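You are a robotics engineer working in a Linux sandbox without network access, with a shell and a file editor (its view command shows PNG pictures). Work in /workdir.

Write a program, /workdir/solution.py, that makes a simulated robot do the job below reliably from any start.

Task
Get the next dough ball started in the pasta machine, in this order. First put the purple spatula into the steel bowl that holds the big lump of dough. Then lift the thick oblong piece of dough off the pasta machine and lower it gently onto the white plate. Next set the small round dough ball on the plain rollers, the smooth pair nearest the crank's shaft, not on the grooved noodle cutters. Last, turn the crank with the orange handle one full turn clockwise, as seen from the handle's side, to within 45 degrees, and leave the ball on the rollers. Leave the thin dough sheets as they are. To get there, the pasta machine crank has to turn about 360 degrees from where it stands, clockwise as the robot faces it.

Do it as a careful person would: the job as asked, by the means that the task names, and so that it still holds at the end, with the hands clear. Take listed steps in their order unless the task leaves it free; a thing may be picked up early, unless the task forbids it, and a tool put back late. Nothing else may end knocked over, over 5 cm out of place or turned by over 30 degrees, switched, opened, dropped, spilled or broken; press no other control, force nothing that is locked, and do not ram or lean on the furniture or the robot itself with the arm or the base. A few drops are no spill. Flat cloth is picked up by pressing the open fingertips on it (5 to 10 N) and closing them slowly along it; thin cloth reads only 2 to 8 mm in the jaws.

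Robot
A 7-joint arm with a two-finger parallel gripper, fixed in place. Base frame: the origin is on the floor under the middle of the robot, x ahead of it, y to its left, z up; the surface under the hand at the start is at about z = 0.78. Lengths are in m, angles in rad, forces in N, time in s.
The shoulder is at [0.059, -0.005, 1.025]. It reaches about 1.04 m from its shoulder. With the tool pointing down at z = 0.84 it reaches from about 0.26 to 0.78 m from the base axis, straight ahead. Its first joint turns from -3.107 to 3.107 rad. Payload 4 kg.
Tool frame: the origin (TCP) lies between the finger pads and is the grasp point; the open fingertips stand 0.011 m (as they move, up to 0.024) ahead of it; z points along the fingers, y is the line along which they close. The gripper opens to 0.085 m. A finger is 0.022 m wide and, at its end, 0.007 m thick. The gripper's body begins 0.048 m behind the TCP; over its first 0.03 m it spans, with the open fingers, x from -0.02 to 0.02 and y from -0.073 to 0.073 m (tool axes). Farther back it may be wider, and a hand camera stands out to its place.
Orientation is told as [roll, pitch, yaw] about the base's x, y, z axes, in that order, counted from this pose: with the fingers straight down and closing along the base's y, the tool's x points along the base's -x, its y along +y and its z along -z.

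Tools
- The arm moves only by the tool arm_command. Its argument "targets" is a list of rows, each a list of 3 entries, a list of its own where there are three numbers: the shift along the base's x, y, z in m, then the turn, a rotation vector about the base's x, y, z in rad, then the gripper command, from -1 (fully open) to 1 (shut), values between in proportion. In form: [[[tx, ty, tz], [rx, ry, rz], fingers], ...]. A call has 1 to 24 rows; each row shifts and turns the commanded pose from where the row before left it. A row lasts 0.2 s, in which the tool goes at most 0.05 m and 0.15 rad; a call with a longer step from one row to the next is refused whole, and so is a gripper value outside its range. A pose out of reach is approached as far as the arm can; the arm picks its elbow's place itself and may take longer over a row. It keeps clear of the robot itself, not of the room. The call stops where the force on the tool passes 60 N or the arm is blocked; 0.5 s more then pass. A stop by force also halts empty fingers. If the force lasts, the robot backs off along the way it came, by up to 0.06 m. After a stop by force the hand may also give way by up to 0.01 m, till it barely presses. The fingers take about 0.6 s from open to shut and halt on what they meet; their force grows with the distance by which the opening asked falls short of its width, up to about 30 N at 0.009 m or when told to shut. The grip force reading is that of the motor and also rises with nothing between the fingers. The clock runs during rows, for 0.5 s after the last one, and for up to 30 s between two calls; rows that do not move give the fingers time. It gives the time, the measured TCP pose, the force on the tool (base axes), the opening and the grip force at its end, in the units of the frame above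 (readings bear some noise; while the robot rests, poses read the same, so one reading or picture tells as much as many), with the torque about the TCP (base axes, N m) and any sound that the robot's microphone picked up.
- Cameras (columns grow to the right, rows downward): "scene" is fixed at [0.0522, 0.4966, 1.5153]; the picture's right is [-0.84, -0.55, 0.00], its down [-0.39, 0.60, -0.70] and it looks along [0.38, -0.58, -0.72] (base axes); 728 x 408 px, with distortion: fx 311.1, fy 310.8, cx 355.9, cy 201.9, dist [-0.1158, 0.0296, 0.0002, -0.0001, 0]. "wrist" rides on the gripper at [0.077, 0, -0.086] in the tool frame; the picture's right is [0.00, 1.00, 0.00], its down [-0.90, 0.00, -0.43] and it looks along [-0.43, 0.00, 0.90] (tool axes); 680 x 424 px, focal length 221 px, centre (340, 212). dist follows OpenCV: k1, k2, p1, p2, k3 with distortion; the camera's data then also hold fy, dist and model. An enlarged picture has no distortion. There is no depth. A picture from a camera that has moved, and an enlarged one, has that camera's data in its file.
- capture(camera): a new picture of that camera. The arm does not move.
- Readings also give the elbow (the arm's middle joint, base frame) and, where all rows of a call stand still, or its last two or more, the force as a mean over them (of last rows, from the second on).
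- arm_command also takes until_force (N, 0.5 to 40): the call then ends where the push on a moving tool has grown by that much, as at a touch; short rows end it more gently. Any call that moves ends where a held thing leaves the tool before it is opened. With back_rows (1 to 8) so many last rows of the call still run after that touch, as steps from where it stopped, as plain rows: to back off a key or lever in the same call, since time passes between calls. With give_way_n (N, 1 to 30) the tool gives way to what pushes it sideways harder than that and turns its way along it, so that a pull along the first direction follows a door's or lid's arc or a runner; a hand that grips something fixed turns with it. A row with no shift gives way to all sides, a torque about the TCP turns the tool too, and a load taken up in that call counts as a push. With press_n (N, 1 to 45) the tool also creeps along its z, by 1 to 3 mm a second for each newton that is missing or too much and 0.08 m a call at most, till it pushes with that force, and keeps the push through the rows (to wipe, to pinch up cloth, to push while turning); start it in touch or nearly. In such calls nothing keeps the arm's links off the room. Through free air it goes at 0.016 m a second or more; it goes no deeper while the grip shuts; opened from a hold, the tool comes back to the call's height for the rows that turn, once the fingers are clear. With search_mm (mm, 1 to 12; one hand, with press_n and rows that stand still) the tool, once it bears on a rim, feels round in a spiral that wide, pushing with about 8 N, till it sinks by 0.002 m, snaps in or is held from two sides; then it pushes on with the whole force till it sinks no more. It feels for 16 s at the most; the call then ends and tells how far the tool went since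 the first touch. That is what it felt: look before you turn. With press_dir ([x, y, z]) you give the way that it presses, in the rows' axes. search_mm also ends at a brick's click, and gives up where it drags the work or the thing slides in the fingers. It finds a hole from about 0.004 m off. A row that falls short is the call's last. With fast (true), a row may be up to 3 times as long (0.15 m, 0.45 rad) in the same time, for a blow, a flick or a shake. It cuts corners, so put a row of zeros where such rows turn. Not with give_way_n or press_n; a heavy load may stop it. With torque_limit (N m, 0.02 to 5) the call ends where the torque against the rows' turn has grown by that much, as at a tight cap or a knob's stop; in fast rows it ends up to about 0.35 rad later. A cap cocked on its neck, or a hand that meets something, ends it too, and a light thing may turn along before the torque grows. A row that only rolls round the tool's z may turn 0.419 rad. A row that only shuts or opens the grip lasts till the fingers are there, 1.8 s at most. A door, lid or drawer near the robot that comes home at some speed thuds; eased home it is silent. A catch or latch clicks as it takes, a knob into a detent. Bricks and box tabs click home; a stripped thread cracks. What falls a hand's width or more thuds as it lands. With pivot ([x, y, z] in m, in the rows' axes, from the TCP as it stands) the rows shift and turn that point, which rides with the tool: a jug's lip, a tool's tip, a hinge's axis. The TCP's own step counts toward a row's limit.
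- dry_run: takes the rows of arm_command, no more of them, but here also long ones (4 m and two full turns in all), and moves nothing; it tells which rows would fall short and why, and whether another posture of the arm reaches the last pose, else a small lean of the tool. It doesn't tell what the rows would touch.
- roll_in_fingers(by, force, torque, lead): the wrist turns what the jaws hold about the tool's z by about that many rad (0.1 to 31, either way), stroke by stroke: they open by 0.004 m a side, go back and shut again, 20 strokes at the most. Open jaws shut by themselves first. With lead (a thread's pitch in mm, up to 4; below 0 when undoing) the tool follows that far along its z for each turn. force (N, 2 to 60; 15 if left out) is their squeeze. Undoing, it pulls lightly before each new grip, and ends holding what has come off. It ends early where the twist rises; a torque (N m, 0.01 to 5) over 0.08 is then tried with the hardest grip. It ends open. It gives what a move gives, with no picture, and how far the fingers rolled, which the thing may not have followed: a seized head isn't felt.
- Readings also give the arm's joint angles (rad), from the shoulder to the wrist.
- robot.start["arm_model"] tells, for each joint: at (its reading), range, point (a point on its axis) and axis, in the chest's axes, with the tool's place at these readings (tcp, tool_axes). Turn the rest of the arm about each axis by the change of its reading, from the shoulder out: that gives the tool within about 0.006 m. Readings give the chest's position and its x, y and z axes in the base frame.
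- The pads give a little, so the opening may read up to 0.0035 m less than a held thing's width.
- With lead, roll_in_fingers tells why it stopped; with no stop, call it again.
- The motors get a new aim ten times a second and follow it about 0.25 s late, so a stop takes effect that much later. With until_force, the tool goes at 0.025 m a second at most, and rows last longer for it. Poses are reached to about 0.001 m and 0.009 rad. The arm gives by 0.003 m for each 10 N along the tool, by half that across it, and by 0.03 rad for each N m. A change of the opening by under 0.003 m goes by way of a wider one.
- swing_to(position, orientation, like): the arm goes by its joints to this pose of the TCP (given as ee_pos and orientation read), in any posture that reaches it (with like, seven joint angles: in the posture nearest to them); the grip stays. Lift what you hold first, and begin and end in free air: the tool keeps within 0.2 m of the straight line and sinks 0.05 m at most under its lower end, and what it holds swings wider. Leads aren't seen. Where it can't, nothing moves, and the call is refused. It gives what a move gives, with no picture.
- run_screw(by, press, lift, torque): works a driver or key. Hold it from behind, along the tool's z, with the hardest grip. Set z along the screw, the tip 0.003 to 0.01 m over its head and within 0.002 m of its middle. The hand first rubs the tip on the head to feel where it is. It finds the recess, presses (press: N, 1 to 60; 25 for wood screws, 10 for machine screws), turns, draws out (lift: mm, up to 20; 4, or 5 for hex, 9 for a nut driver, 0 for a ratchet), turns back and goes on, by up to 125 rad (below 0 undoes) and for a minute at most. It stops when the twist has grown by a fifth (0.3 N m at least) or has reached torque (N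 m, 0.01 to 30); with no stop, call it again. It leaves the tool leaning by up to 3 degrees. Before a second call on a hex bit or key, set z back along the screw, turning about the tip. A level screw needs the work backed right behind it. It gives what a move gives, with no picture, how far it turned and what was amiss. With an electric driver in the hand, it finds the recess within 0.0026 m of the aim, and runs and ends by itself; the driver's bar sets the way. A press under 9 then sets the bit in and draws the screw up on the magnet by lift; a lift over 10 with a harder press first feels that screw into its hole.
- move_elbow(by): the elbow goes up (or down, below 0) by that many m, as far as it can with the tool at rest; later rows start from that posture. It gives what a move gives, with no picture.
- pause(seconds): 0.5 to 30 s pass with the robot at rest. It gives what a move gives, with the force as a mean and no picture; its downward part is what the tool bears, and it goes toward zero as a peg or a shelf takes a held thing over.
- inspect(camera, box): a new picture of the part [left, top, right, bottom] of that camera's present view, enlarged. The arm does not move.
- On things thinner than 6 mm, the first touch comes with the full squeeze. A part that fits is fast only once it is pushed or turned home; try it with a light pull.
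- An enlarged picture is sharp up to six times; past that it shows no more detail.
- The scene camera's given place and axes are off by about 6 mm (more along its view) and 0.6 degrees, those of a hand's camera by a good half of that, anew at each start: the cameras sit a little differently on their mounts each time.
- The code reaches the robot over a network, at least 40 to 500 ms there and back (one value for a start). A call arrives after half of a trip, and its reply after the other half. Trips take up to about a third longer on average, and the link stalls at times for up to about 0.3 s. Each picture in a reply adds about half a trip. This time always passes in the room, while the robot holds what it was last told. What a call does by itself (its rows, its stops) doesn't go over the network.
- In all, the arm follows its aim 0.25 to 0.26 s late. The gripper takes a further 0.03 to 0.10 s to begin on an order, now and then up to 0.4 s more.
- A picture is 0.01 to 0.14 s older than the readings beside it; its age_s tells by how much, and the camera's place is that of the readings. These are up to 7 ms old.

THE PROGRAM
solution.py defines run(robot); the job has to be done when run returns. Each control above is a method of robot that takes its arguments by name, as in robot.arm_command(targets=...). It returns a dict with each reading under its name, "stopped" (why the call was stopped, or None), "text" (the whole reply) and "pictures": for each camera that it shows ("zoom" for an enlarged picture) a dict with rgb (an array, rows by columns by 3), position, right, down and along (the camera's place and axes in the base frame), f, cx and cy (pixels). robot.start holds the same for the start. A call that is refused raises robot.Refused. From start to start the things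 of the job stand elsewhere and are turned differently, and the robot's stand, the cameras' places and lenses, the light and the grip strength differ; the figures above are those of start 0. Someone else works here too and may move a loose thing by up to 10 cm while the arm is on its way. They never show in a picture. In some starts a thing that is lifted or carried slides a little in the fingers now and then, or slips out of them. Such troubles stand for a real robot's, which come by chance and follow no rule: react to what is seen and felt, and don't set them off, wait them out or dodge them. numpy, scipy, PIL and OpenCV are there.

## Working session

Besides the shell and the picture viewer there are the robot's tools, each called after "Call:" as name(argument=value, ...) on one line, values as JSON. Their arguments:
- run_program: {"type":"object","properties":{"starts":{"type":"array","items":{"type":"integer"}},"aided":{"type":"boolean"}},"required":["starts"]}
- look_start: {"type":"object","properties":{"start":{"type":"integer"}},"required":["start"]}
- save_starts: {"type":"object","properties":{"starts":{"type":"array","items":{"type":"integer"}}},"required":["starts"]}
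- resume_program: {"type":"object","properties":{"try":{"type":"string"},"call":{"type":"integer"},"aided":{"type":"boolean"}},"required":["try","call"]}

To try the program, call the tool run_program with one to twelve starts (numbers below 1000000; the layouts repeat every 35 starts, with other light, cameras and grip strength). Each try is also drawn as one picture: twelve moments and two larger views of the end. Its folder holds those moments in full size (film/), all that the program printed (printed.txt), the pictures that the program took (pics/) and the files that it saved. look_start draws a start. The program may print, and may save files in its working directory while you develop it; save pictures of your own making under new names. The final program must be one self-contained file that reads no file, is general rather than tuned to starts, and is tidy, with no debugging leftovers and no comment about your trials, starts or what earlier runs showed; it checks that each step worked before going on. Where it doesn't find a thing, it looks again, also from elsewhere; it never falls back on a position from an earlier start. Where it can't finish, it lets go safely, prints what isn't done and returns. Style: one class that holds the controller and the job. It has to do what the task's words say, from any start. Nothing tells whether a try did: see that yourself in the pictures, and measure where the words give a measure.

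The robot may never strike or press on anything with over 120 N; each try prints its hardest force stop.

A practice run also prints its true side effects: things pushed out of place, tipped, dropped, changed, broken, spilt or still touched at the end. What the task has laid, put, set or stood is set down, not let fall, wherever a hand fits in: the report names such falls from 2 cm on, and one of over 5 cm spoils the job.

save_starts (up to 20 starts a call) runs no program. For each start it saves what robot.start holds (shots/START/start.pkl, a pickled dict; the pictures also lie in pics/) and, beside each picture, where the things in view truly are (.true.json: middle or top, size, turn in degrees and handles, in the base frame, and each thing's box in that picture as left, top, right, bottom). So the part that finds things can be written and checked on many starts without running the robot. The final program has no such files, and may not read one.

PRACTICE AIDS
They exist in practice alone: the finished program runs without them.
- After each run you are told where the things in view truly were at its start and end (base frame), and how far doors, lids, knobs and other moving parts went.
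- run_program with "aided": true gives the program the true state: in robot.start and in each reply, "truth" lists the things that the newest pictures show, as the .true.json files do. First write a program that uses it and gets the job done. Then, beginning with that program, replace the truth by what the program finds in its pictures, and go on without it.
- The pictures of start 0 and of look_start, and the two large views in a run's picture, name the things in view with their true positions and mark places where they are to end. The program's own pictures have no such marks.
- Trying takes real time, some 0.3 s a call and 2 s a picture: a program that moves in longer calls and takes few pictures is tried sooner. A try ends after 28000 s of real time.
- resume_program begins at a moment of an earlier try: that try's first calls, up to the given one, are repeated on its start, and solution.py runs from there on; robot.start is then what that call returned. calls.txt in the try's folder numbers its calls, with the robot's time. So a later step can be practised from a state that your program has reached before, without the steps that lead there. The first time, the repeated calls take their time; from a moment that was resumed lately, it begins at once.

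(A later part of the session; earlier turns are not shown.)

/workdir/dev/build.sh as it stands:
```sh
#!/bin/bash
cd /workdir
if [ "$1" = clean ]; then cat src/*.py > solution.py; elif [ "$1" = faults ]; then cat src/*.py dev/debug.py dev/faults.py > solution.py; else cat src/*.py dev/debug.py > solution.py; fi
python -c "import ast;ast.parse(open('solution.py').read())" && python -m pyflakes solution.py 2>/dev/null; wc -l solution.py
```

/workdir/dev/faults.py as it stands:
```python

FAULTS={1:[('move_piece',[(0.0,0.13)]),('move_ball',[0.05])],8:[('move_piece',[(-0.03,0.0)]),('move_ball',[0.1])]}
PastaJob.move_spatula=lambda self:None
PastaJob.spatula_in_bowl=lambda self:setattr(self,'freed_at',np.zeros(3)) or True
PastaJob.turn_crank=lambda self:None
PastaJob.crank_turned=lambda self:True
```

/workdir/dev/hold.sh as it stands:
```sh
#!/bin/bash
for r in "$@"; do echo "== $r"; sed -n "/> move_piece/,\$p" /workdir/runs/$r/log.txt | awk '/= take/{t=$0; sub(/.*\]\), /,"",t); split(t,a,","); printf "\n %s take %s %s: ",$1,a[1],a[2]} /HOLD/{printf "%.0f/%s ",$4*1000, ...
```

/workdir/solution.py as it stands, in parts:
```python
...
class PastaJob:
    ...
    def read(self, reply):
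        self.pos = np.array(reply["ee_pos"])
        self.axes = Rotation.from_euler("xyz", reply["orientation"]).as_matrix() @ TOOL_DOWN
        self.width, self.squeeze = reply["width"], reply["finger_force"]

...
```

Call:
run_program(starts=[1,8,45,87,89,7,6], aided=true)

```text
start 1: the program ran to its end; ended at 239 s after 168 calls; force stops 0; side effects: none; picture: runs/028_start1/film.png
truly, at the start (base frame, m): purple spatula middle [0.193, -0.389, 0.784], turned 132.0 degrees; floury dough bowl middle [0.455, -0.322, 0.827], turned -137.0 degrees; flattened dough piece middle [0.06, -0.692, 0.901]; side plate middle [0.221, -0.185, 0.79], turned -45.0 degrees; dough ball middle [0.616, -0.606, 0.795]; pasta machine rollers top [0.094, -0.707, 0.893], turned -138.0 degrees; pasta machine crank middle [0.077, -0.635, 0.871], turned to -0.0 degrees (shut 0.0, open 360.0); dough lump middle [0.472, -0.317, 0.827]
truly, at the end (base frame, m): purple spatula middle [0.193, -0.389, 0.784], turned 132.0 degrees; floury dough bowl middle [0.455, -0.322, 0.827], turned -137.0 degrees; flattened dough piece middle [0.217, -0.188, 0.794]; side plate middle [0.221, -0.185, 0.79], turned -45.0 degrees; dough ball middle [0.093, -0.71, 0.912]; pasta machine rollers top [0.094, -0.707, 0.893], turned -138.0 degrees; pasta machine crank middle [0.077, -0.635, 0.871], turned to -0.3 degrees (shut 0.0, open 360.0); dough lump middle [0.472, -0.317, 0.827]; dough sheet middle [0.347, -0.608, 0.782]; dough sheet middle [0.392, -0.654, 0.782]; plain roller middle [0.083, -0.717, 0.88], turned to -0.3 degrees (shut 0.0, open 360.0)
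truly, parts that move: pasta machine crank turns from 0 (shut) to 360 (open) degrees: -0 at the start, -0.3 to -0 on the way, -0.3 at the end; plain roller turns from 0 (shut) to 360 (open) degrees: -0 at the start, -0.3 to -0 on the way, -0.3 at the end; right wide noodle roller turns from 0 (shut) to 360 (open) degrees: 0 at the start, 0 to 0 on the way, 0 at the end; left fine noodle roller turns from 0 (shut) to 360 (open) degrees: 0 at the start, 0 to 0 on the way, 0 at the end; right fine noodle roller turns from 0 (shut) to 360 (open) degrees: 0 at the start, 0 to 0 on the way, 0 at the end; thickness dial turns from 0 (shut) to 270 (open) degrees: 45 at the start, 45 to 45 on the way, 45 at the end; left wide noodle roller turns from 0 (shut) to 360 (open) degrees: 0 at the start, 0 to 0 on the way, 0 at the end
Starting over: the fingers are empty.
Starting over: the fingers are empty.
The job is done.

start 8: the program ran to its end; ended at 293 s after 181 calls; force stops 0; side effects: none; picture: runs/028_start8/film.png
truly, at the start (base frame, m): purple spatula middle [0.591, -0.178, 0.785], turned 11.0 degrees; floury dough bowl middle [0.572, 0.136, 0.827], turned 162.0 degrees; flattened dough piece middle [0.582, -0.447, 0.901]; side plate middle [0.324, -0.153, 0.79], turned 90.0 degrees; dough ball middle [0.914, 0.007, 0.795]; pasta machine rollers top [0.616, -0.434, 0.893], turned -93.0 degrees; pasta machine crank middle [0.553, -0.395, 0.871], turned to -0.0 degrees (shut 0.0, open 360.0)
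truly, at the end (base frame, m): purple spatula middle [0.591, -0.178, 0.785], turned 11.0 degrees; floury dough bowl middle [0.572, 0.136, 0.827], turned 162.0 degrees; flattened dough piece middle [0.326, -0.153, 0.807]; side plate middle [0.324, -0.153, 0.79], turned 90.0 degrees; dough ball middle [0.618, -0.435, 0.914]; pasta machine rollers top [0.616, -0.434, 0.893], turned -93.0 degrees; pasta machine crank middle [0.553, -0.395, 0.871], turned to -0.7 degrees (shut 0.0, open 360.0); dough lump middle [0.585, 0.124, 0.827]; dough sheet middle [0.726, -0.185, 0.782]; plain roller middle [0.616, -0.448, 0.88], turned to -0.7 degrees (shut 0.0, open 360.0); dough sheet middle [0.79, -0.186, 0.782]; left wide noodle roller middle [0.613, -0.5, 0.887], turned to 0.0 degrees (shut 0.0, open 360.0); right wide noodle roller middle [0.612, -0.517, 0.887], turned to 0.0 degrees (shut 0.0, open 360.0)
truly, parts that move: pasta machine crank turns from 0 (shut) to 360 (open) degrees: -0 at the start, -0.7 to -0 on the way, -0.7 at the end; plain roller turns from 0 (shut) to 360 (open) degrees: -0 at the start, -0.7 to -0 on the way, -0.7 at the end; left wide noodle roller turns from 0 (shut) to 360 (open) degrees: 0 at the start, 0 to 0 on the way, 0 at the end; right wide noodle roller turns from 0 (shut) to 360 (open) degrees: 0 at the start, 0 to 0 on the way, 0 at the end; left fine noodle roller turns from 0 (shut) to 360 (open) degrees: 0 at the start, 0 to 0 on the way, 0 at the end; right fine noodle roller turns from 0 (shut) to 360 (open) degrees: 0 at the start, 0 to 0 on the way, 0 at the end; thickness dial turns from 0 (shut) to 270 (open) degrees: 45 at the start, 45 to 45 on the way, 45 at the end
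Starting over: the fingers are empty.
Starting over: the fingers are empty.
Starting over: the fingers are empty.
The job is done.

start 45: the program ran to its end; ended at 137 s after 84 calls; force stops 0; side effects: none; picture: runs/028_start45/film.png
truly, at the start (base frame, m): purple spatula middle [0.592, -0.211, 0.784], turned 100.0 degrees; floury dough bowl middle [0.608, 0.158, 0.827], turned -90.0 degrees; flattened dough piece middle [0.532, -0.447, 0.901]; side plate middle [0.33, -0.06, 0.79], turned -90.0 degrees; dough ball middle [0.864, 0.007, 0.795]; pasta machine rollers top [0.566, -0.434, 0.893], turned -93.0 degrees; pasta machine crank middle [0.503, -0.395, 0.871], turned to -0.0 degrees (shut 0.0, open 360.0); dough lump middle [0.616, 0.174, 0.827]
truly, at the end (base frame, m): purple spatula middle [0.592, -0.211, 0.784], turned 100.0 degrees; floury dough bowl middle [0.608, 0.158, 0.827], turned -90.0 degrees; flattened dough piece middle [0.335, -0.052, 0.793]; side plate middle [0.33, -0.06, 0.79], turned -90.0 degrees; dough ball middle [0.567, -0.434, 0.912]; pasta machine rollers top [0.566, -0.434, 0.893], turned -93.0 degrees; pasta machine crank middle [0.503, -0.395, 0.871], turned to -0.3 degrees (shut 0.0, open 360.0); plain roller middle [0.566, -0.448, 0.88], turned to -0.3 degrees (shut 0.0, open 360.0); dough sheet middle [0.676, -0.185, 0.782]; left wide noodle roller middle [0.563, -0.5, 0.887], turned to 0.0 degrees (shut 0.0, open 360.0); dough sheet middle [0.74, -0.186, 0.782]; right wide noodle roller middle [0.562, -0.517, 0.887], turned to 0.0 degrees (shut 0.0, open 360.0); left fine noodle roller middle [0.561, -0.535, 0.887], turned to 0.0 degrees (shut 0.0, open 360.0); right fine noodle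 roller middle [0.56, -0.552, 0.887], turned to 0.0 degrees (shut 0.0, open 360.0); dough sheet middle [0.804, -0.176, 0.782]; dough lump middle [0.616, 0.174, 0.827]
truly, parts that move: pasta machine crank turns from 0 (shut) to 360 (open) degrees: -0 at the start, -0.3 to -0 on the way, -0.3 at the end; plain roller turns from 0 (shut) to 360 (open) degrees: -0 at the start, -0.3 to -0 on the way, -0.3 at the end; thickness dial turns from 0 (shut) to 270 (open) degrees: 45 at the start, 45 to 45 on the way, 45 at the end; right wide noodle roller turns from 0 (shut) to 360 (open) degrees: 0 at the start, 0 to 0 on the way, 0 at the end; left wide noodle roller turns from 0 (shut) to 360 (open) degrees: 0 at the start, 0 to 0 on the way, 0 at the end; left fine noodle roller turns from 0 (shut) to 360 (open) degrees: 0 at the start, 0 to 0 on the way, 0 at the end; right fine noodle roller turns from 0 (shut) to 360 (open) degrees: 0 at the start, 0 to 0 on the way, 0 at the end
The job is done.

start 87: the program ran to its end; ended at 128 s after 85 calls; force stops 0; side effects: none; picture: runs/028_start87/film.png
truly, at the start (base frame, m): purple spatula middle [0.556, -0.173, 0.784], turned 107.0 degrees; floury dough bowl middle [0.653, 0.132, 0.827], turned 78.0 degrees; flattened dough piece middle [0.532, -0.447, 0.901]; side plate middle [0.326, -0.003, 0.79], turned 114.0 degrees; dough ball middle [0.864, 0.007, 0.795]; pasta machine rollers top [0.566, -0.434, 0.893], turned -93.0 degrees; pasta machine crank middle [0.503, -0.395, 0.871], turned to -0.0 degrees (shut 0.0, open 360.0)
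truly, at the end (base frame, m): purple spatula middle [0.556, -0.173, 0.784], turned 107.0 degrees; floury dough bowl middle [0.653, 0.132, 0.827], turned 78.0 degrees; flattened dough piece middle [0.326, 0.014, 0.793]; side plate middle [0.326, -0.003, 0.79], turned 114.0 degrees; dough ball middle [0.568, -0.432, 0.911]; pasta machine rollers top [0.566, -0.434, 0.893], turned -93.0 degrees; pasta machine crank middle [0.503, -0.395, 0.871], turned to -0.3 degrees (shut 0.0, open 360.0); dough sheet middle [0.676, -0.185, 0.782]; plain roller middle [0.566, -0.448, 0.88], turned to -0.3 degrees (shut 0.0, open 360.0); thickness dial middle [0.668, -0.436, 0.88], turned to 45.0 degrees (shut 0.0, open 270.0); dough sheet middle [0.74, -0.186, 0.782]; left wide noodle roller middle [0.563, -0.5, 0.887], turned to 0.0 degrees (shut 0.0, open 360.0); dough lump middle [0.643, 0.118, 0.827]; right wide noodle roller middle [0.562, -0.517, 0.887], turned to 0.0 degrees (shut 0.0, open 360.0); left fine noodle roller middle [0.561, -0.535, 0.887], turned to 0.0 degrees (shut 0.0, open 360.0); dough sheet middle [0.804, -0.176, 0.782]
truly, parts that move: pasta machine crank turns from 0 (shut) to 360 (open) degrees: -0 at the start, -0.3 to -0 on the way, -0.3 at the end; plain roller turns from 0 (shut) to 360 (open) degrees: -0 at the start, -0.3 to -0 on the way, -0.3 at the end; thickness dial turns from 0 (shut) to 270 (open) degrees: 45 at the start, 45 to 45 on the way, 45 at the end; left wide noodle roller turns from 0 (shut) to 360 (open) degrees: 0 at the start, 0 to 0 on the way, 0 at the end; right wide noodle roller turns from 0 (shut) to 360 (open) degrees: 0 at the start, 0 to 0 on the way, 0 at the end; left fine noodle roller turns from 0 (shut) to 360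 (open) degrees: 0 at the start, 0 to 0 on the way, 0 at the end; right fine noodle roller turns from 0 (shut) to 360 (open) degrees: 0 at the start, 0 to 0 on the way, 0 at the end
The job is done.

start 89: the program ran to its end; ended at 146 s after 91 calls; force stops 0; side effects: none; picture: runs/028_start89/film.png
truly, at the start (base frame, m): purple spatula middle [0.474, -0.183, 0.784], turned -24.0 degrees; floury dough bowl middle [0.636, 0.057, 0.827], turned 1.0 degrees; flattened dough piece middle [0.532, -0.447, 0.901]; side plate middle [0.307, 0.065, 0.79], turned 8.0 degrees; dough ball middle [0.864, 0.007, 0.795]; pasta machine rollers top [0.566, -0.434, 0.893], turned -93.0 degrees; pasta machine crank middle [0.503, -0.395, 0.871], turned to -0.0 degrees (shut 0.0, open 360.0); dough lump middle [0.62, 0.064, 0.827]; dough sheet middle [0.676, -0.185, 0.782]
truly, at the end (base frame, m): purple spatula middle [0.474, -0.183, 0.784], turned -24.0 degrees; floury dough bowl middle [0.636, 0.057, 0.827], turned 1.0 degrees; flattened dough piece middle [0.309, 0.074, 0.793]; side plate middle [0.307, 0.065, 0.79], turned 8.0 degrees; dough ball middle [0.568, -0.434, 0.911]; pasta machine rollers top [0.566, -0.434, 0.893], turned -93.0 degrees; pasta machine crank middle [0.503, -0.395, 0.871], turned to -0.3 degrees (shut 0.0, open 360.0); dough lump middle [0.62, 0.064, 0.827]; dough sheet middle [0.676, -0.185, 0.782]; plain roller middle [0.566, -0.448, 0.88], turned to -0.3 degrees (shut 0.0, open 360.0); dough sheet middle [0.74, -0.186, 0.782]; thickness dial middle [0.668, -0.436, 0.88], turned to 45.0 degrees (shut 0.0, open 270.0); left wide noodle roller middle [0.563, -0.5, 0.887], turned to 0.0 degrees (shut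 0.0, open 360.0); right wide noodle roller middle [0.562, -0.517, 0.887], turned to 0.0 degrees (shut 0.0, open 360.0); dough sheet middle [0.804, -0.176, 0.782]; left fine noodle roller middle [0.561, -0.535, 0.887], turned to 0.0 degrees (shut 0.0, open 360.0)
truly, parts that move: pasta machine crank turns from 0 (shut) to 360 (open) degrees: -0 at the start, -0.3 to -0 on the way, -0.3 at the end; plain roller turns from 0 (shut) to 360 (open) degrees: -0 at the start, -0.3 to -0 on the way, -0.3 at the end; thickness dial turns from 0 (shut) to 270 (open) degrees: 45 at the start, 45 to 45 on the way, 45 at the end; left wide noodle roller turns from 0 (shut) to 360 (open) degrees: 0 at the start, 0 to 0 on the way, 0 at the end; right wide noodle roller turns from 0 (shut) to 360 (open) degrees: 0 at the start, 0 to 0 on the way, 0 at the end; left fine noodle roller turns from 0 (shut) to 360 (open) degrees: 0 at the start, 0 to 0 on the way, 0 at the end; right fine noodle roller turns from 0 (shut) to 360 (open) degrees: 0 at the start, 0 to 0 on the way, 0 at the end
The job is done.

start 7: the program ran to its end; ended at 129 s after 87 calls; force stops 0; side effects: none; picture: runs/028_start7/film.png
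truly, at the start (base frame, m): purple spatula middle [0.532, -0.083, 0.784], turned 61.0 degrees; floury dough bowl middle [0.608, 0.208, 0.827], turned -90.0 degrees; flattened dough piece middle [0.532, -0.397, 0.901]; side plate middle [0.299, 0.035, 0.79], turned -69.0 degrees; dough ball middle [0.864, 0.057, 0.795]; pasta machine rollers top [0.566, -0.384, 0.893], turned -93.0 degrees; pasta machine crank middle [0.503, -0.345, 0.871], turned to -0.0 degrees (shut 0.0, open 360.0); plain roller middle [0.566, -0.398, 0.88], turned to -0.0 degrees (shut 0.0, open 360.0)
truly, at the end (base frame, m): purple spatula middle [0.532, -0.083, 0.784], turned 61.0 degrees; floury dough bowl middle [0.608, 0.208, 0.827], turned -90.0 degrees; flattened dough piece middle [0.301, 0.05, 0.792]; side plate middle [0.299, 0.035, 0.79], turned -69.0 degrees; dough ball middle [0.565, -0.384, 0.912]; pasta machine rollers top [0.566, -0.384, 0.893], turned -93.0 degrees; pasta machine crank middle [0.503, -0.345, 0.871], turned to -0.3 degrees (shut 0.0, open 360.0); dough sheet middle [0.676, -0.135, 0.782]; plain roller middle [0.566, -0.398, 0.88], turned to -0.3 degrees (shut 0.0, open 360.0); dough sheet middle [0.74, -0.136, 0.782]; left wide noodle roller middle [0.563, -0.45, 0.887], turned to 0.0 degrees (shut 0.0, open 360.0); right wide noodle roller middle [0.562, -0.467, 0.887], turned to 0.0 degrees (shut 0.0, open 360.0); left fine noodle roller middle [0.561, -0.485, 0.887], turned to 0.0 degrees (shut 0.0, open 360.0); dough sheet middle [0.804, -0.126, 0.782]; dough lump middle [0.616, 0.224, 0.827]; right fine noodle roller middle [0.56, -0.502, 0.887], turned to 0.0 degrees (shut 0.0, open 360.0)
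truly, parts that move: pasta machine crank turns from 0 (shut) to 360 (open) degrees: -0 at the start, -0.3 to -0 on the way, -0.3 at the end; plain roller turns from 0 (shut) to 360 (open) degrees: -0 at the start, -0.3 to -0 on the way, -0.3 at the end; thickness dial turns from 0 (shut) to 270 (open) degrees: 45 at the start, 45 to 45 on the way, 45 at the end; left wide noodle roller turns from 0 (shut) to 360 (open) degrees: 0 at the start, 0 to 0 on the way, 0 at the end; right wide noodle roller turns from 0 (shut) to 360 (open) degrees: 0 at the start, 0 to 0 on the way, 0 at the end; left fine noodle roller turns from 0 (shut) to 360 (open) degrees: 0 at the start, 0 to 0 on the way, 0 at the end; right fine noodle roller turns from 0 (shut) to 360 (open) degrees: 0 at the start, 0 to 0 on the way, 0 at the end
The job is done.

start 6: the program ran to its end; ended at 159 s after 91 calls; force stops 0; side effects: none; picture: runs/028_start6/film.png
truly, at the start (base frame, m): purple spatula middle [0.533, -0.216, 0.784], turned 88.0 degrees; floury dough bowl middle [0.649, 0.142, 0.827], turned 10.0 degrees; flattened dough piece middle [0.532, -0.447, 0.901]; side plate middle [0.304, -0.109, 0.79], turned 158.0 degrees; dough ball middle [0.864, 0.007, 0.795]; pasta machine rollers top [0.566, -0.434, 0.893], turned -93.0 degrees; pasta machine crank middle [0.503, -0.395, 0.871], turned to -0.0 degrees (shut 0.0, open 360.0); plain roller middle [0.566, -0.448, 0.88], turned to -0.0 degrees (shut 0.0, open 360.0); left wide noodle roller middle [0.563, -0.5, 0.887], turned to 0.0 degrees (shut 0.0, open 360.0); dough sheet middle [0.676, -0.185, 0.782]; thickness dial middle [0.668, -0.436, 0.88], turned to 45.0 degrees (shut 0.0, open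 270.0); right wide noodle roller middle [0.562, -0.517, 0.887], turned to 0.0 degrees (shut 0.0, open 360.0); left fine noodle roller middle [0.561, -0.535, 0.887], turned to 0.0 degrees (shut 0.0, open 360.0)
truly, at the end (base frame, m): purple spatula middle [0.533, -0.216, 0.784], turned 88.0 degrees; floury dough bowl middle [0.649, 0.142, 0.827], turned 10.0 degrees; flattened dough piece middle [0.314, -0.092, 0.793]; side plate middle [0.304, -0.109, 0.79], turned 158.0 degrees; dough ball middle [0.568, -0.434, 0.912]; pasta machine rollers top [0.566, -0.434, 0.893], turned -93.0 degrees; pasta machine crank middle [0.503, -0.395, 0.871], turned to -0.4 degrees (shut 0.0, open 360.0); plain roller middle [0.566, -0.448, 0.88], turned to -0.4 degrees (shut 0.0, open 360.0); dough sheet middle [0.676, -0.185, 0.782]; thickness dial middle [0.668, -0.436, 0.88], turned to 45.0 degrees (shut 0.0, open 270.0); left wide noodle roller middle [0.563, -0.5, 0.887], turned to 0.0 degrees (shut 0.0, open 360.0); right wide noodle roller middle [0.562, -0.517, 0.887], turned to 0.0 degrees (shut 0.0, open 360.0); left fine noodle roller middle [0.561, -0.535, 0.887], turned to 0.0 degrees (shut 0.0, open 360.0); dough sheet middle [0.74, -0.186, 0.782]; right fine noodle roller middle [0.56, -0.552, 0.887], turned to 0.0 degrees (shut 0.0, open 360.0); baking powder lid middle [0.75, -0.485, 0.884], turned 100.0 degrees
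truly, parts that move: pasta machine crank turns from 0 (shut) to 360 (open) degrees: -0 at the start, -0.4 to -0 on the way, -0.4 at the end; plain roller turns from 0 (shut) to 360 (open) degrees: -0 at the start, -0.4 to -0 on the way, -0.4 at the end; left wide noodle roller turns from 0 (shut) to 360 (open) degrees: 0 at the start, 0 to 0 on the way, 0 at the end; thickness dial turns from 0 (shut) to 270 (open) degrees: 45 at the start, 45 to 45 on the way, 45 at the end; right wide noodle roller turns from 0 (shut) to 360 (open) degrees: 0 at the start, 0 to 0 on the way, 0 at the end; left fine noodle roller turns from 0 (shut) to 360 (open) degrees: 0 at the start, 0 to 0 on the way, 0 at the end; right fine noodle roller turns from 0 (shut) to 360 (open) degrees: 0 at the start, 0 to 0 on the way, 0 at the end
The job is done.
```

```bash
cd /workdir && dev/hold.sh $(ls runs | tail -7) | grep -E "==|take|!|LEFT|stray" | cut -c1-170
```

```text
== 028_start1
 37 take 0.0064  3.7: 6/3.0 (z.91) 6/3.0 (z.95) 6/3.0 (z.948) 6/2.9 (z.95) INJ (z.786) 7/0.0 5/0.1 REL 
 79 take 0.006  7.0: 6/6.6 (z.826) 6/6.3 (z.947) 6/6.0 (z.949) 6/6.4 6/6.0 (z.952) 6/5.8 6/5.7 (z.949) 6/6.3 6/6.2 (z.952) 
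 113 take 0.0271  2.9: 27/1.8 (z.823) 27/1.9 (z.954) 27/2.1 (z.954) INJ (z.796) 27/0.1 24/0.1 19/0.1 REL 
     132 find_stray_ball [ 0.5463 -0.5604 0.7955]  
 145 take 0.0268  2.0: 27/1.5 (z.825) 27/1.4 (z.959) 27/1.8 (z.959) 27/1.0 (z.937) 27/1.8 27/1.3 27/2.7 (z.912) REL 
== 028_start45
 36 take 0.0063  7.9: 5/6.5 (z.912) 5/5.7 (z.95) 5/5.1 (z.945) 5/5.3 (z.943) 
 64 take 0.0273  2.7: 27/2.3 (z.824) 27/2.0 (z.957) 27/1.8 (z.956) 27/1.9 (z.935) 27/1.7 (z.913) REL 
== 028_start6
 37 take 0.0057  6.0: 6/4.7 (z.913) 6/4.9 (z.952) 6/4.1 (z.947) 6/3.8 6/4.0 (z.948) 6/3.9 6/4.5 (z.947) 6/4.3 
 69 take 0.0273  2.7: 27/1.5 (z.823) 27/1.3 (z.956) 27/1.6 (z.955) 27/1.7 (z.933) 27/1.9 27/1.9 27/1.3 (z.913) (z.912) REL 
== 028_start7
 37 take 0.0089  5.9: 6/2.8 (z.908) 6/2.4 (z.946) 6/2.7 (z.939) 6/2.5 (z.939) 
 65 take 0.028  3.1: 28/2.0 (z.821) 28/1.4 (z.953) 28/1.9 (z.952) 28/2.1 (z.93) 28/1.8 28/2.2 28/1.5 (z.913) (z.912) REL 
== 028_start8
 37 take 0.0074  3.7: 7/3.1 (z.912) 7/2.8 (z.951) 7/2.3 (z.952) 7/2.3 (z.952) INJ (z.903) 7/0.1 3/0.1 REL 
 72 take 0.0051  16.7: LEFT 8/0.1 (z.906) 5/1.7 3/0.0 (z.914) 
     75 ! pinch_loose_piece Mishap('the fingers are empty')  REL 
 96 take 0.0089  8.9: 8/7.1 (z.952) 8/6.1 (z.951) 8/6.3 8/6.2 (z.954) 8/6.1 (z.948) 8/5.9 8/6.2 (z.954) 
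 126 take 0.0263  2.2: 26/1.8 (z.821) 26/1.5 (z.956) 26/2.1 (z.956) INJ (z.796) 27/0.0 23/0.1 20/0.1 REL 
     145 find_stray_ball [ 0.8021 -0.0372 0.7957]  
 159 take 0.0236  3.8: 23/2.5 (z.824) 23/2.5 (z.958) 23/2.2 (z.958) 23/2.6 (z.935) 23/2.7 23/2.0 23/2.3 (z.914) REL 
== 028_start87
 37 take 0.0065  6.6: 6/5.0 (z.912) 6/4.2 (z.952) 6/4.2 (z.949) 6/3.9 (z.947) 
 63 take 0.0263  3.3: 26/1.7 (z.823) 26/1.9 (z.957) 26/2.3 (z.955) 26/1.8 (z.932) 26/1.4 26/1.7 26/1.9 (z.911) REL 
== 028_start89
 37 take 0.0069  7.1: 6/5.5 (z.911) 6/4.6 (z.95) 6/4.4 (z.946) 6/4.6 6/4.0 (z.944) 6/4.3 (z.944) 6/4.3 6/3.9 (z.943) 6/3.8 (z.945) 
 69 take 0.0275  2.7: 27/1.8 (z.822) 27/1.6 (z.955) 27/1.6 (z.952) 27/1.6 (z.929) 27/1.2 (z.934) 27/1.2 (z.931) 27/1.6 (z.912) REL 
```

```bash
cd /workdir && dev/build.sh clean && wc -l solution.py && awk 'length>100' solution.py | wc -l && python -c "import ast;ast.parse(open('solution.py').read())" && sed -n 1,420p solution.py
```

```text
1277 solution.py
1277 solution.py
0
"""Start the next dough ball in the pasta machine.

The spatula goes into the bowl, the oblong piece of dough onto the plate and the
ball onto the plain rollers; then the crank is turned once. Units are m, rad and N.
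"""
import itertools
from contextlib import suppress
from types import SimpleNamespace

import cv2
import numpy as np
from scipy import ndimage
from scipy.optimize import least_squares, minimize
from scipy.spatial.transform import Rotation

UP = np.array([0.0, 0.0, 1.0])
FLAT = np.array([1.0, 1.0, 0.0])
TOOL_DOWN = np.diag([-1.0, 1.0, -1.0])

# The arm and its hand.
OPEN, NIP = 0.085, 0.0035
SLACK = 0.9  # a weaker squeeze holds nothing
HAND_LENGTH = 0.31
WRIST_REACH = (0.275, 0.712)
SPIN_RANGE = 2.3
CAMERA_AT = np.array([0.077, 0.0, -0.086])
HAND_SPHERES = np.array([  # x, y, z in the tool's frame, and radius
    (0, 0.03, -0.005, 0.015), (0, -0.03, -0.005, 0.015),
    (0, 0.05, -0.055, 0.022), (0, -0.05, -0.055, 0.022),
    (0.08, 0.025, -0.1, 0.025), (0.08, -0.025, -0.1, 0.025),
    (-0.045, 0, -0.11, 0.025), (0.055, 0, -0.16, 0.03),
    (0, 0, -0.09, 0.042), (0, 0, -0.14, 0.046), (0, 0, -0.2, 0.048), (0, 0, -0.26, 0.05)])

TABLE_ABOUT, TABLE_HALF = 0.78, 0.6
TRAVEL_HEIGHT = 0.19
TRIES = 5
TOUR = [  # poses for a look over the table: to the side, out, height, spin and lean
    (0, 0.42, 0.35, 0, 0.25), (-0.3, 0.45, 0.35, 1.3, 0.1), (0.15, 0.5, 0.32, 0, 0.6),
    (0.5, 0.47, 0.35, -1.3, 0.1), (0.25, 0.33, 0.34, -0.2, -0.05)]

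# The loose things; heights are counted from the table.
SPATULA_LENGTH, SPATULA_THICKNESS = 0.266, 0.008
BOWL_RADIUS, BOWL_HEIGHT = 0.118, 0.093
BOWL_WALL = ([0.07, 0.087, 0.095, 0.101, 0.107, 0.113, 0.118, 0.126, 0.127],
             [0.003, 0.01, 0.02, 0.03, 0.05, 0.075, 0.095, 0.095, 0.0])
PLATE_RADIUS, PLATE_HEIGHT, PLATE_FLOOR = 0.1, 0.019, 0.007
PIECE_SIZE = (0.085, 0.065)
BALL_RADIUS, BALL_RESTING = 0.018, 0.016
BALL_DEPTH = 0.012  # how far ahead of the TCP the ball's centre is held

# The machine. Its frame stands between the plain rollers, with x along them and away
# from the crank, y toward the crank's shaft and z up. Its long edges are given as (y, z).
ROLLER_HEIGHT = 0.1
SHAFT = np.array([0.0, 0.0145, 0.0])
HANDLE_BACK, HANDLE_SIZE, CRANK_RADIUS = 0.228, (0.08, 0.025), 0.083
GUIDE_EDGE, GUIDE_SLOPE = (-0.0133, 0.0163), -0.4
BALL_SEAT = np.array([0.0, 0.0, 0.031])
MACHINE_EDGES = np.array([(47.5, 12), (33, 21), (14, 18), (-13.3, 16.3), (-32.5, 24), (-51.5, 22),
                          (-65.5, 19), (-84, 19), (-92, 22), (-101, 21)]) / 1000


def turn(vector):
    return Rotation.from_rotvec(vector).as_matrix()


def turn_vector(matrix):
    return Rotation.from_matrix(matrix).as_rotvec()


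def unit(vectors):
    return vectors / np.maximum(np.linalg.norm(vectors, axis=-1, keepdims=True), 1e-9)


def wrap(angle):
    return (angle + np.pi) % (2 * np.pi) - np.pi


def heading(angle):
    return np.stack([np.cos(angle), np.sin(angle), np.zeros_like(angle)], -1)


def bearing(vector):
    return np.arctan2(vector[1], vector[0])


def flat_distance(a, b):
    return np.linalg.norm((a - b) * FLAT, axis=-1)


def level_grid(centre, half, cell):
    """A level square of points about a centre."""
    steps = np.arange(-half, half + cell / 2, cell)
    return centre + np.stack(np.meshgrid(steps, steps, [0.0], indexing="ij"), -1)[:, :, 0]


def meet(origins, rays):
    """The point nearest to several lines of sight."""
    across = np.eye(3) - rays[:, :, None] * rays[:, None, :]
    return np.linalg.lstsq(across.sum(0), np.einsum("nij,nj->i", across, origins), rcond=None)[0]


def tool_axes(spin, lean=0.0, toward=0.0):
    """Tool axes with the camera on the side `spin` and the fingers leaning `toward`."""
    return turn(-lean * heading(toward + np.pi / 2)) @ turn((spin + np.pi) * UP) @ TOOL_DOWN


def spin_and_tilt(axes):
    """The side of the camera, and the turn that takes the fingers away from straight down."""
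    tilt = unit(np.cross(-UP, axes[:, 2])) * np.arccos(np.clip(-axes[2, 2], -1, 1))
    return bearing(turn(-tilt) @ axes[:, 0]), tilt


def fingers(opening):
    """The gripper command for an opening."""
    return float(np.clip(1 - 2 * opening / OPEN, -1, 1))


def tip_ahead(width):
    """How far the fingertips stand ahead of the TCP at an opening."""
    return 0.011 + 0.94 * (np.sqrt(0.0571 ** 2 - (width / 2 - 0.0049) ** 2) - 0.043)


class Mishap(Exception):
    """Something did not go as planned, so the step at hand has to begin anew."""


class PastaJob:
    """The arm's controller, the perception and the four steps of the job."""

    def __init__(self, robot):
        self.robot = robot
        self.arm = robot.start["arm_model"]
        self.chest = np.array(robot.start["chest position"])
        self.shoulder = self.chest + self.arm["point"][1]
        self.read(robot.start)
        self.aim, self.aim_axes, self.opening = self.pos, self.axes, OPEN
        self.mount_error = np.zeros(6)
        self.cast = self.colour_cast([robot.start["pictures"]["wrist"]])
        self.camera_axes = self.axes.T @ self.view(robot.start["pictures"]["wrist"]).axes
        self.table = TABLE_ABOUT
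        self.facing = self.azimuth(self.pos)
        self.spatula = self.bowl = self.rests = self.plate = self.ball = None
        self.origin = self.yaw = self.frame = self.handle = None
        self.turned, self.pinches = 0.0, 0
        self.taken_from = None
        self.freed_at = self.pos

    # ---- Moving ----

    def read(self, reply):
        self.pos = np.array(reply["ee_pos"])
        self.axes = Rotation.from_euler("xyz", reply["orientation"]).as_matrix() @ TOOL_DOWN
        self.width, self.squeeze = reply["width"], reply["finger_force"]

    def azimuth(self, point):
        return bearing(point - self.shoulder)

    def outward(self, line, point):
        """Of the two directions along a line, the one that leads away from the robot at a point."""
        return line if line @ heading(self.azimuth(point)) > 0 else -line

    def tool_pose(self, joints):
        pos, axes = np.array(self.arm["tcp"]), np.array(self.arm["tool_axes"]).T
        for i in reversed(range(7)):
            step = turn(unit(np.array(self.arm["axis"][i])) * (joints[i] - self.arm["at"][i]))
            pos = step @ (pos - self.arm["point"][i]) + self.arm["point"][i]
            axes = step @ axes
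        return pos + self.chest, axes

    def posture(self, pos, axes):
        """Joint angles, with the elbow up, that bring the tool to a pose."""
        azimuth = self.azimuth(pos)
        low, high = np.array(self.arm["range"]).T
        guess = [-azimuth, 0.5, 0, 1.3, 0, 1.3, wrap(spin_and_tilt(axes)[0] - azimuth)]

        def miss(joints):
            p, r = self.tool_pose(joints)
            return np.r_[10 * (p - pos), 3 * turn_vector(r @ axes.T), 0.03 * joints[2]]

        guess = np.clip(guess, low + 0.06, high - 0.06)
        return least_squares(miss, guess, bounds=(low + 0.05, high - 0.05)).x

    def in_reach(self, pos, axes):
        wrist = pos - HAND_LENGTH * axes[:, 2]
        return (WRIST_REACH[0] <= np.linalg.norm(wrist - self.shoulder) <= WRIST_REACH[1]
                and abs(wrap(spin_and_tilt(axes)[0] - self.azimuth(wrist))) < SPIN_RANGE)

    def upright(self, point, spin, offset=(0, 0, 0)):
        """The most upright pose in reach that has a point at an offset in the tool's frame."""
        for lean in sorted(np.arange(-0.6, 0.9, 0.03), key=abs):
            axes = tool_axes(spin, lean, self.azimuth(point))
            if self.in_reach(point - axes @ offset, axes):
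                return point - axes @ offset, axes
        raise Mishap("a place that the job needs is out of reach")

    def swing(self, pos, axes):
        """Go to a pose in free air by the joints, so that the elbow ends up."""
        angles = Rotation.from_matrix(axes @ TOOL_DOWN).as_euler("xyz")
        try:
            self.read(self.robot.swing_to(position=pos.tolist(), orientation=angles.tolist(),
                                          like=self.posture(pos, axes).tolist()))
            self.aim, self.aim_axes = self.pos, self.axes
        except self.robot.Refused:
            self.move(pos, axes)

    def command(self, rows, **options):
        """Send rows to the arm; gives the reason for which it stopped early, if any."""
        try:
            reply = self.robot.arm_command(targets=rows, **options)
        except self.robot.Refused as refusal:
            self.aim, self.aim_axes = self.pos, self.axes
            raise Mishap(f"a move was refused ({refusal})") from refusal
        self.read(reply)
        return reply["stopped"] or ""

    def follow(self, poses, until_force=None):
        """Run through poses, one a row; True if a touch that was asked for ended it early."""
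        options = {"until_force": until_force} if until_force else {}
        for first in range(0, len(poses), 24):
            rows = []
            for pos, axes in poses[first:first + 24]:
                rows.append([(pos - self.aim).tolist(),
                             turn_vector(axes @ self.aim_axes.T).tolist(), fingers(self.opening)])
                self.aim, self.aim_axes = pos, axes
            stopped = self.command(rows, **options)
            lost = self.taken_from is not None and not self.holding()
            if lost or stopped or np.linalg.norm(self.pos - self.aim) > 0.02:
                self.aim, self.aim_axes = self.pos, self.axes
                if lost:
                    self.taken_from = None
                    raise Mishap("the fingers are empty")
                if "left the tool" in stopped and self.opening > 0:  # dough has only shifted
                    return self.move(*poses[-1], 0.01, until_force)
                if until_force and "as was asked" in stopped:
                    return True
                raise Mishap(stopped or "the arm fell short of its aim")
        return False

    def move(self, pos, axes=None, step=0.04, until_force=None):
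        """Go straight to a pose, spinning the way round that the last joint allows."""
        axes = self.aim_axes if axes is None else axes
        (spin0, tilt0), (spin1, tilt1) = spin_and_tilt(self.aim_axes), spin_and_tilt(axes)
        here, there = self.azimuth(self.aim), self.azimuth(pos)
        spin = wrap(spin1 - spin0)
        if abs(spin) > 0.3:
            spin = wrap(there - here) + wrap(spin1 - there) - wrap(spin0 - here)
        count = int(1 + max(np.linalg.norm(pos - self.aim) / step,
                            (abs(spin) + np.linalg.norm(tilt1 - tilt0)) / (0.07 + 1.5 * step)))
        poses = [(self.aim + u * (pos - self.aim),
                  turn(tilt0 + u * (tilt1 - tilt0)) @ tool_axes(spin0 + u * spin))
                 for u in np.arange(1, count + 1) / count]
        return self.follow(poses, until_force)

    def shift(self, offset, step=0.02, until_force=None):
        return self.move(self.aim + offset, step=step, until_force=until_force)

    def rise(self, step=0.03):
        """Back out along the fingers to the height at which the hand clears everything."""
        lack = self.table + TRAVEL_HEIGHT - self.aim[2]
        if lack > 0.005:
            self.shift(self.aim_axes[:, 2] * lack / self.aim_axes[2, 2], step)

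    def travel(self, pos, axes, step=0.04):
        """Go up, across and down along the fingers to a pose, and end exactly there."""
        self.rise(min(step, 0.03))
        lack = max(self.table + TRAVEL_HEIGHT - pos[2], 0)
        self.move(pos + axes[:, 2] * lack / axes[2, 2], axes, step)
        if lack:
            self.approach(pos, axes)

    def approach(self, pos, axes):
        """Go slowly to a pose among the things on the table, giving up at a touch."""
        if self.move(pos, axes, 0.02, until_force=5):
            raise Mishap("something is in the hand's way")
        self.settle(pos, axes)

    def settle(self, pos, axes):
        """Take out what the measured pose still lacks of a pose just gone to."""
        for _ in range(2):
            if 0.0008 < np.linalg.norm(pos - self.pos) < 0.01:
                self.move(self.aim + pos - self.pos, axes @ self.axes.T @ self.aim_axes)

    def grip(self, opening):
        self.opening = opening
        self.follow([(self.aim, self.aim_axes)] * 2)

    def take(self, opening):
        """Close on a thing, see that it is held, and keep in mind where it could be put back."""
        self.grip(opening)
        self.taken_from = self.aim, self.aim_axes
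        self.grip(opening)

    def gather(self, opening):
        """Close the fingertips along what they rest on, drawing back as they reach ahead."""
        openings = np.linspace(self.opening, opening, 14)
        rows = [[(-ahead * self.aim_axes[:, 2]).tolist(), [0, 0, 0], fingers(width)]
                for ahead, width in zip(np.diff(tip_ahead(openings)), openings[1:])]
        self.command(rows, press_n=4)
        self.aim, self.opening = self.pos, opening

    def holding(self):
        """Whether something keeps the fingers apart. Dough yields, so a slack grip is tightened."""
        for _ in range(2):
            if self.squeeze < SLACK and self.opening >= 2 * NIP:
                self.opening -= NIP
                self.command([[[0, 0, 0], [0, 0, 0], fingers(self.opening)]])
        return self.squeeze >= SLACK and self.width > 0.001

    def lower(self, depth, force):
        """Lower what is held; True if something came to bear it."""
        return self.shift(-depth * UP, 0.003, until_force=force)

    def release(self, opening):
        """Open the fingers and draw the hand back."""
        if self.opening < 0.03:
            self.freed_at = self.pos
        self.taken_from = None
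        self.grip(opening)
        self.shift(-0.04 * self.aim_axes[:, 2], 0.008)
        self.rise()

    def recover(self):
        """Empty the hand, putting a held thing back where it came from, and get clear."""
        with suppress(Mishap):
            if self.taken_from is not None:
                pos, axes = self.taken_from
                self.travel(pos - 0.04 * axes[:, 2], axes, 0.03)
                self.shift(0.04 * axes[:, 2], 0.003, until_force=2)
        opening = max(self.opening, min(self.width + 0.02, OPEN), 0.03)
        for _ in range(3):
            with suppress(Mishap):
                self.release(opening)
                return self.grip(OPEN)
            with suppress(Mishap):
                self.shift(0.02 * UP, 0.005)

    # ---- Pictures ----

    @staticmethod
    def colour_cast(pictures):
        """How far a camera leans from blue to red, read off the green wall and cloth."""
        pixels = np.concatenate([picture["rgb"][::3, ::3].reshape(-1, 3) for picture in pictures])
        red, green, blue = np.log(pixels.T + 8.0)
        leans = (red - blue)[(green - np.maximum(red, blue) > 0.2) & (green > np.log(70))]
        return float(np.median(leans)) if len(leans) else 0.0

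    def view(self, picture, on_hand=True):
        """A picture as balanced log colours, with its camera corrected for the mount's error."""
        u, _, vt = np.linalg.svd(np.c_[picture["right"], picture["down"], picture["along"]])
        axes, pos = u @ vt, np.array(picture["position"], float)
        if on_hand:
            pos, axes = pos + axes @ self.mount_error[:3], axes @ turn(self.mount_error[3:])
        cast = self.cast if on_hand else self.colour_cast([picture])
        smooth = cv2.GaussianBlur(np.float32(picture["rgb"]), (0, 0), 0.8)
        red, green, blue = cv2.split(np.log((smooth + 8) / 255))
        return SimpleNamespace(
            grey=cv2.cvtColor(picture["rgb"], cv2.COLOR_RGB2GRAY), pos=pos, axes=axes,
            light=green, redness=red - green - cast / 2, warmth=red - blue - cast,
            focal=np.array([picture["f"], picture.get("fy", picture["f"])]),
            centre=np.array([picture["cx"], picture["cy"]]) - 0.5,
            dist=np.array(picture.get("dist", np.zeros(5)), float),
            jaws=self.width / OPEN if on_hand else None)

    @staticmethod
    def coloured(view, colour):
        """The pixels of a view that have a named colour."""
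        light, redness, warmth = view.light, view.redness, view.warmth
        if colour == "purple":
            return (redness > 0.12) & (warmth < 0.05 + 0.33 * redness) & (light + redness > -1.2)
        if colour == "orange":
            return (warmth + np.maximum(redness, 0) > 0.95) & (redness > -0.3) & (light > -0.95)
        if colour == "white":
            return (abs(redness) < 0.2) & (abs(warmth) < 0.17) & (light > -0.55)
        return (warmth > 0.21) & (warmth < 0.85) & (redness < 0.14) & (light > -0.9)

    @staticmethod
    def slopes(view, points):
        local = (points - view.pos) @ view.axes
        return np.clip(local[..., :2] / np.maximum(local[..., 2:], 1e-3), -2, 2)

    def project(self, view, points):
        slopes = self.slopes(view, points)
        r2 = (slopes ** 2).sum(-1, keepdims=True)
        return slopes * (1 + view.dist[0] * r2 + view.dist[1] * r2 ** 2) * view.focal + view.centre

    @staticmethod
    def rays(view, pixels):
        bent = (pixels - view.centre) / view.focal
        slopes = bent
        for _ in range(6 if view.dist.any() else 0):
            r2 = (slopes ** 2).sum(-1, keepdims=True)
            slopes = bent / (1 + view.dist[0] * r2 + view.dist[1] * r2 ** 2)
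        return unit(np.c_[slopes, np.ones(len(slopes))]) @ view.axes.T

    def seen(self, view, points):
        """Which points lie in a view and are not hidden by the fingers."""
        pixels = self.project(view, points)
        inside = ((pixels >= 0) & (pixels <= np.array(view.grey.shape[::-1]) - 1)).all(-1)
        if view.jaws is None:
            return inside
        slopes = self.slopes(view, points)
        aside, low = abs(slopes[..., 0]) - 0.33 * view.jaws, slopes[..., 1]
        hand_begins = np.where(aside < -0.02, 0.6, 0.065 + 0.5 * np.maximum(aside - 0.08, 0))
        return inside & (low < hand_begins)

    def sample(self, view, image, points):
        """An image of a view read where some points appear in it."""
        pixels = self.project(view, points)
        return ndimage.map_coordinates(np.float32(image), [pixels[..., 1], pixels[..., 0]],
                                       order=1, mode="nearest")

    def share(self, views, colour, points):
        """For each point, the share of the views that see it in which it has a colour."""
        seen = np.array([self.seen(view, points) for view in views])
        hits = np.array([self.sample(view, self.coloured(view, colour), points) for view in views])
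        return (seen * hits).sum(0) / np.maximum(seen.sum(0), 1)

    def photo(self):
        return self.robot.capture(camera="wrist")["pictures"]["wrist"]
```

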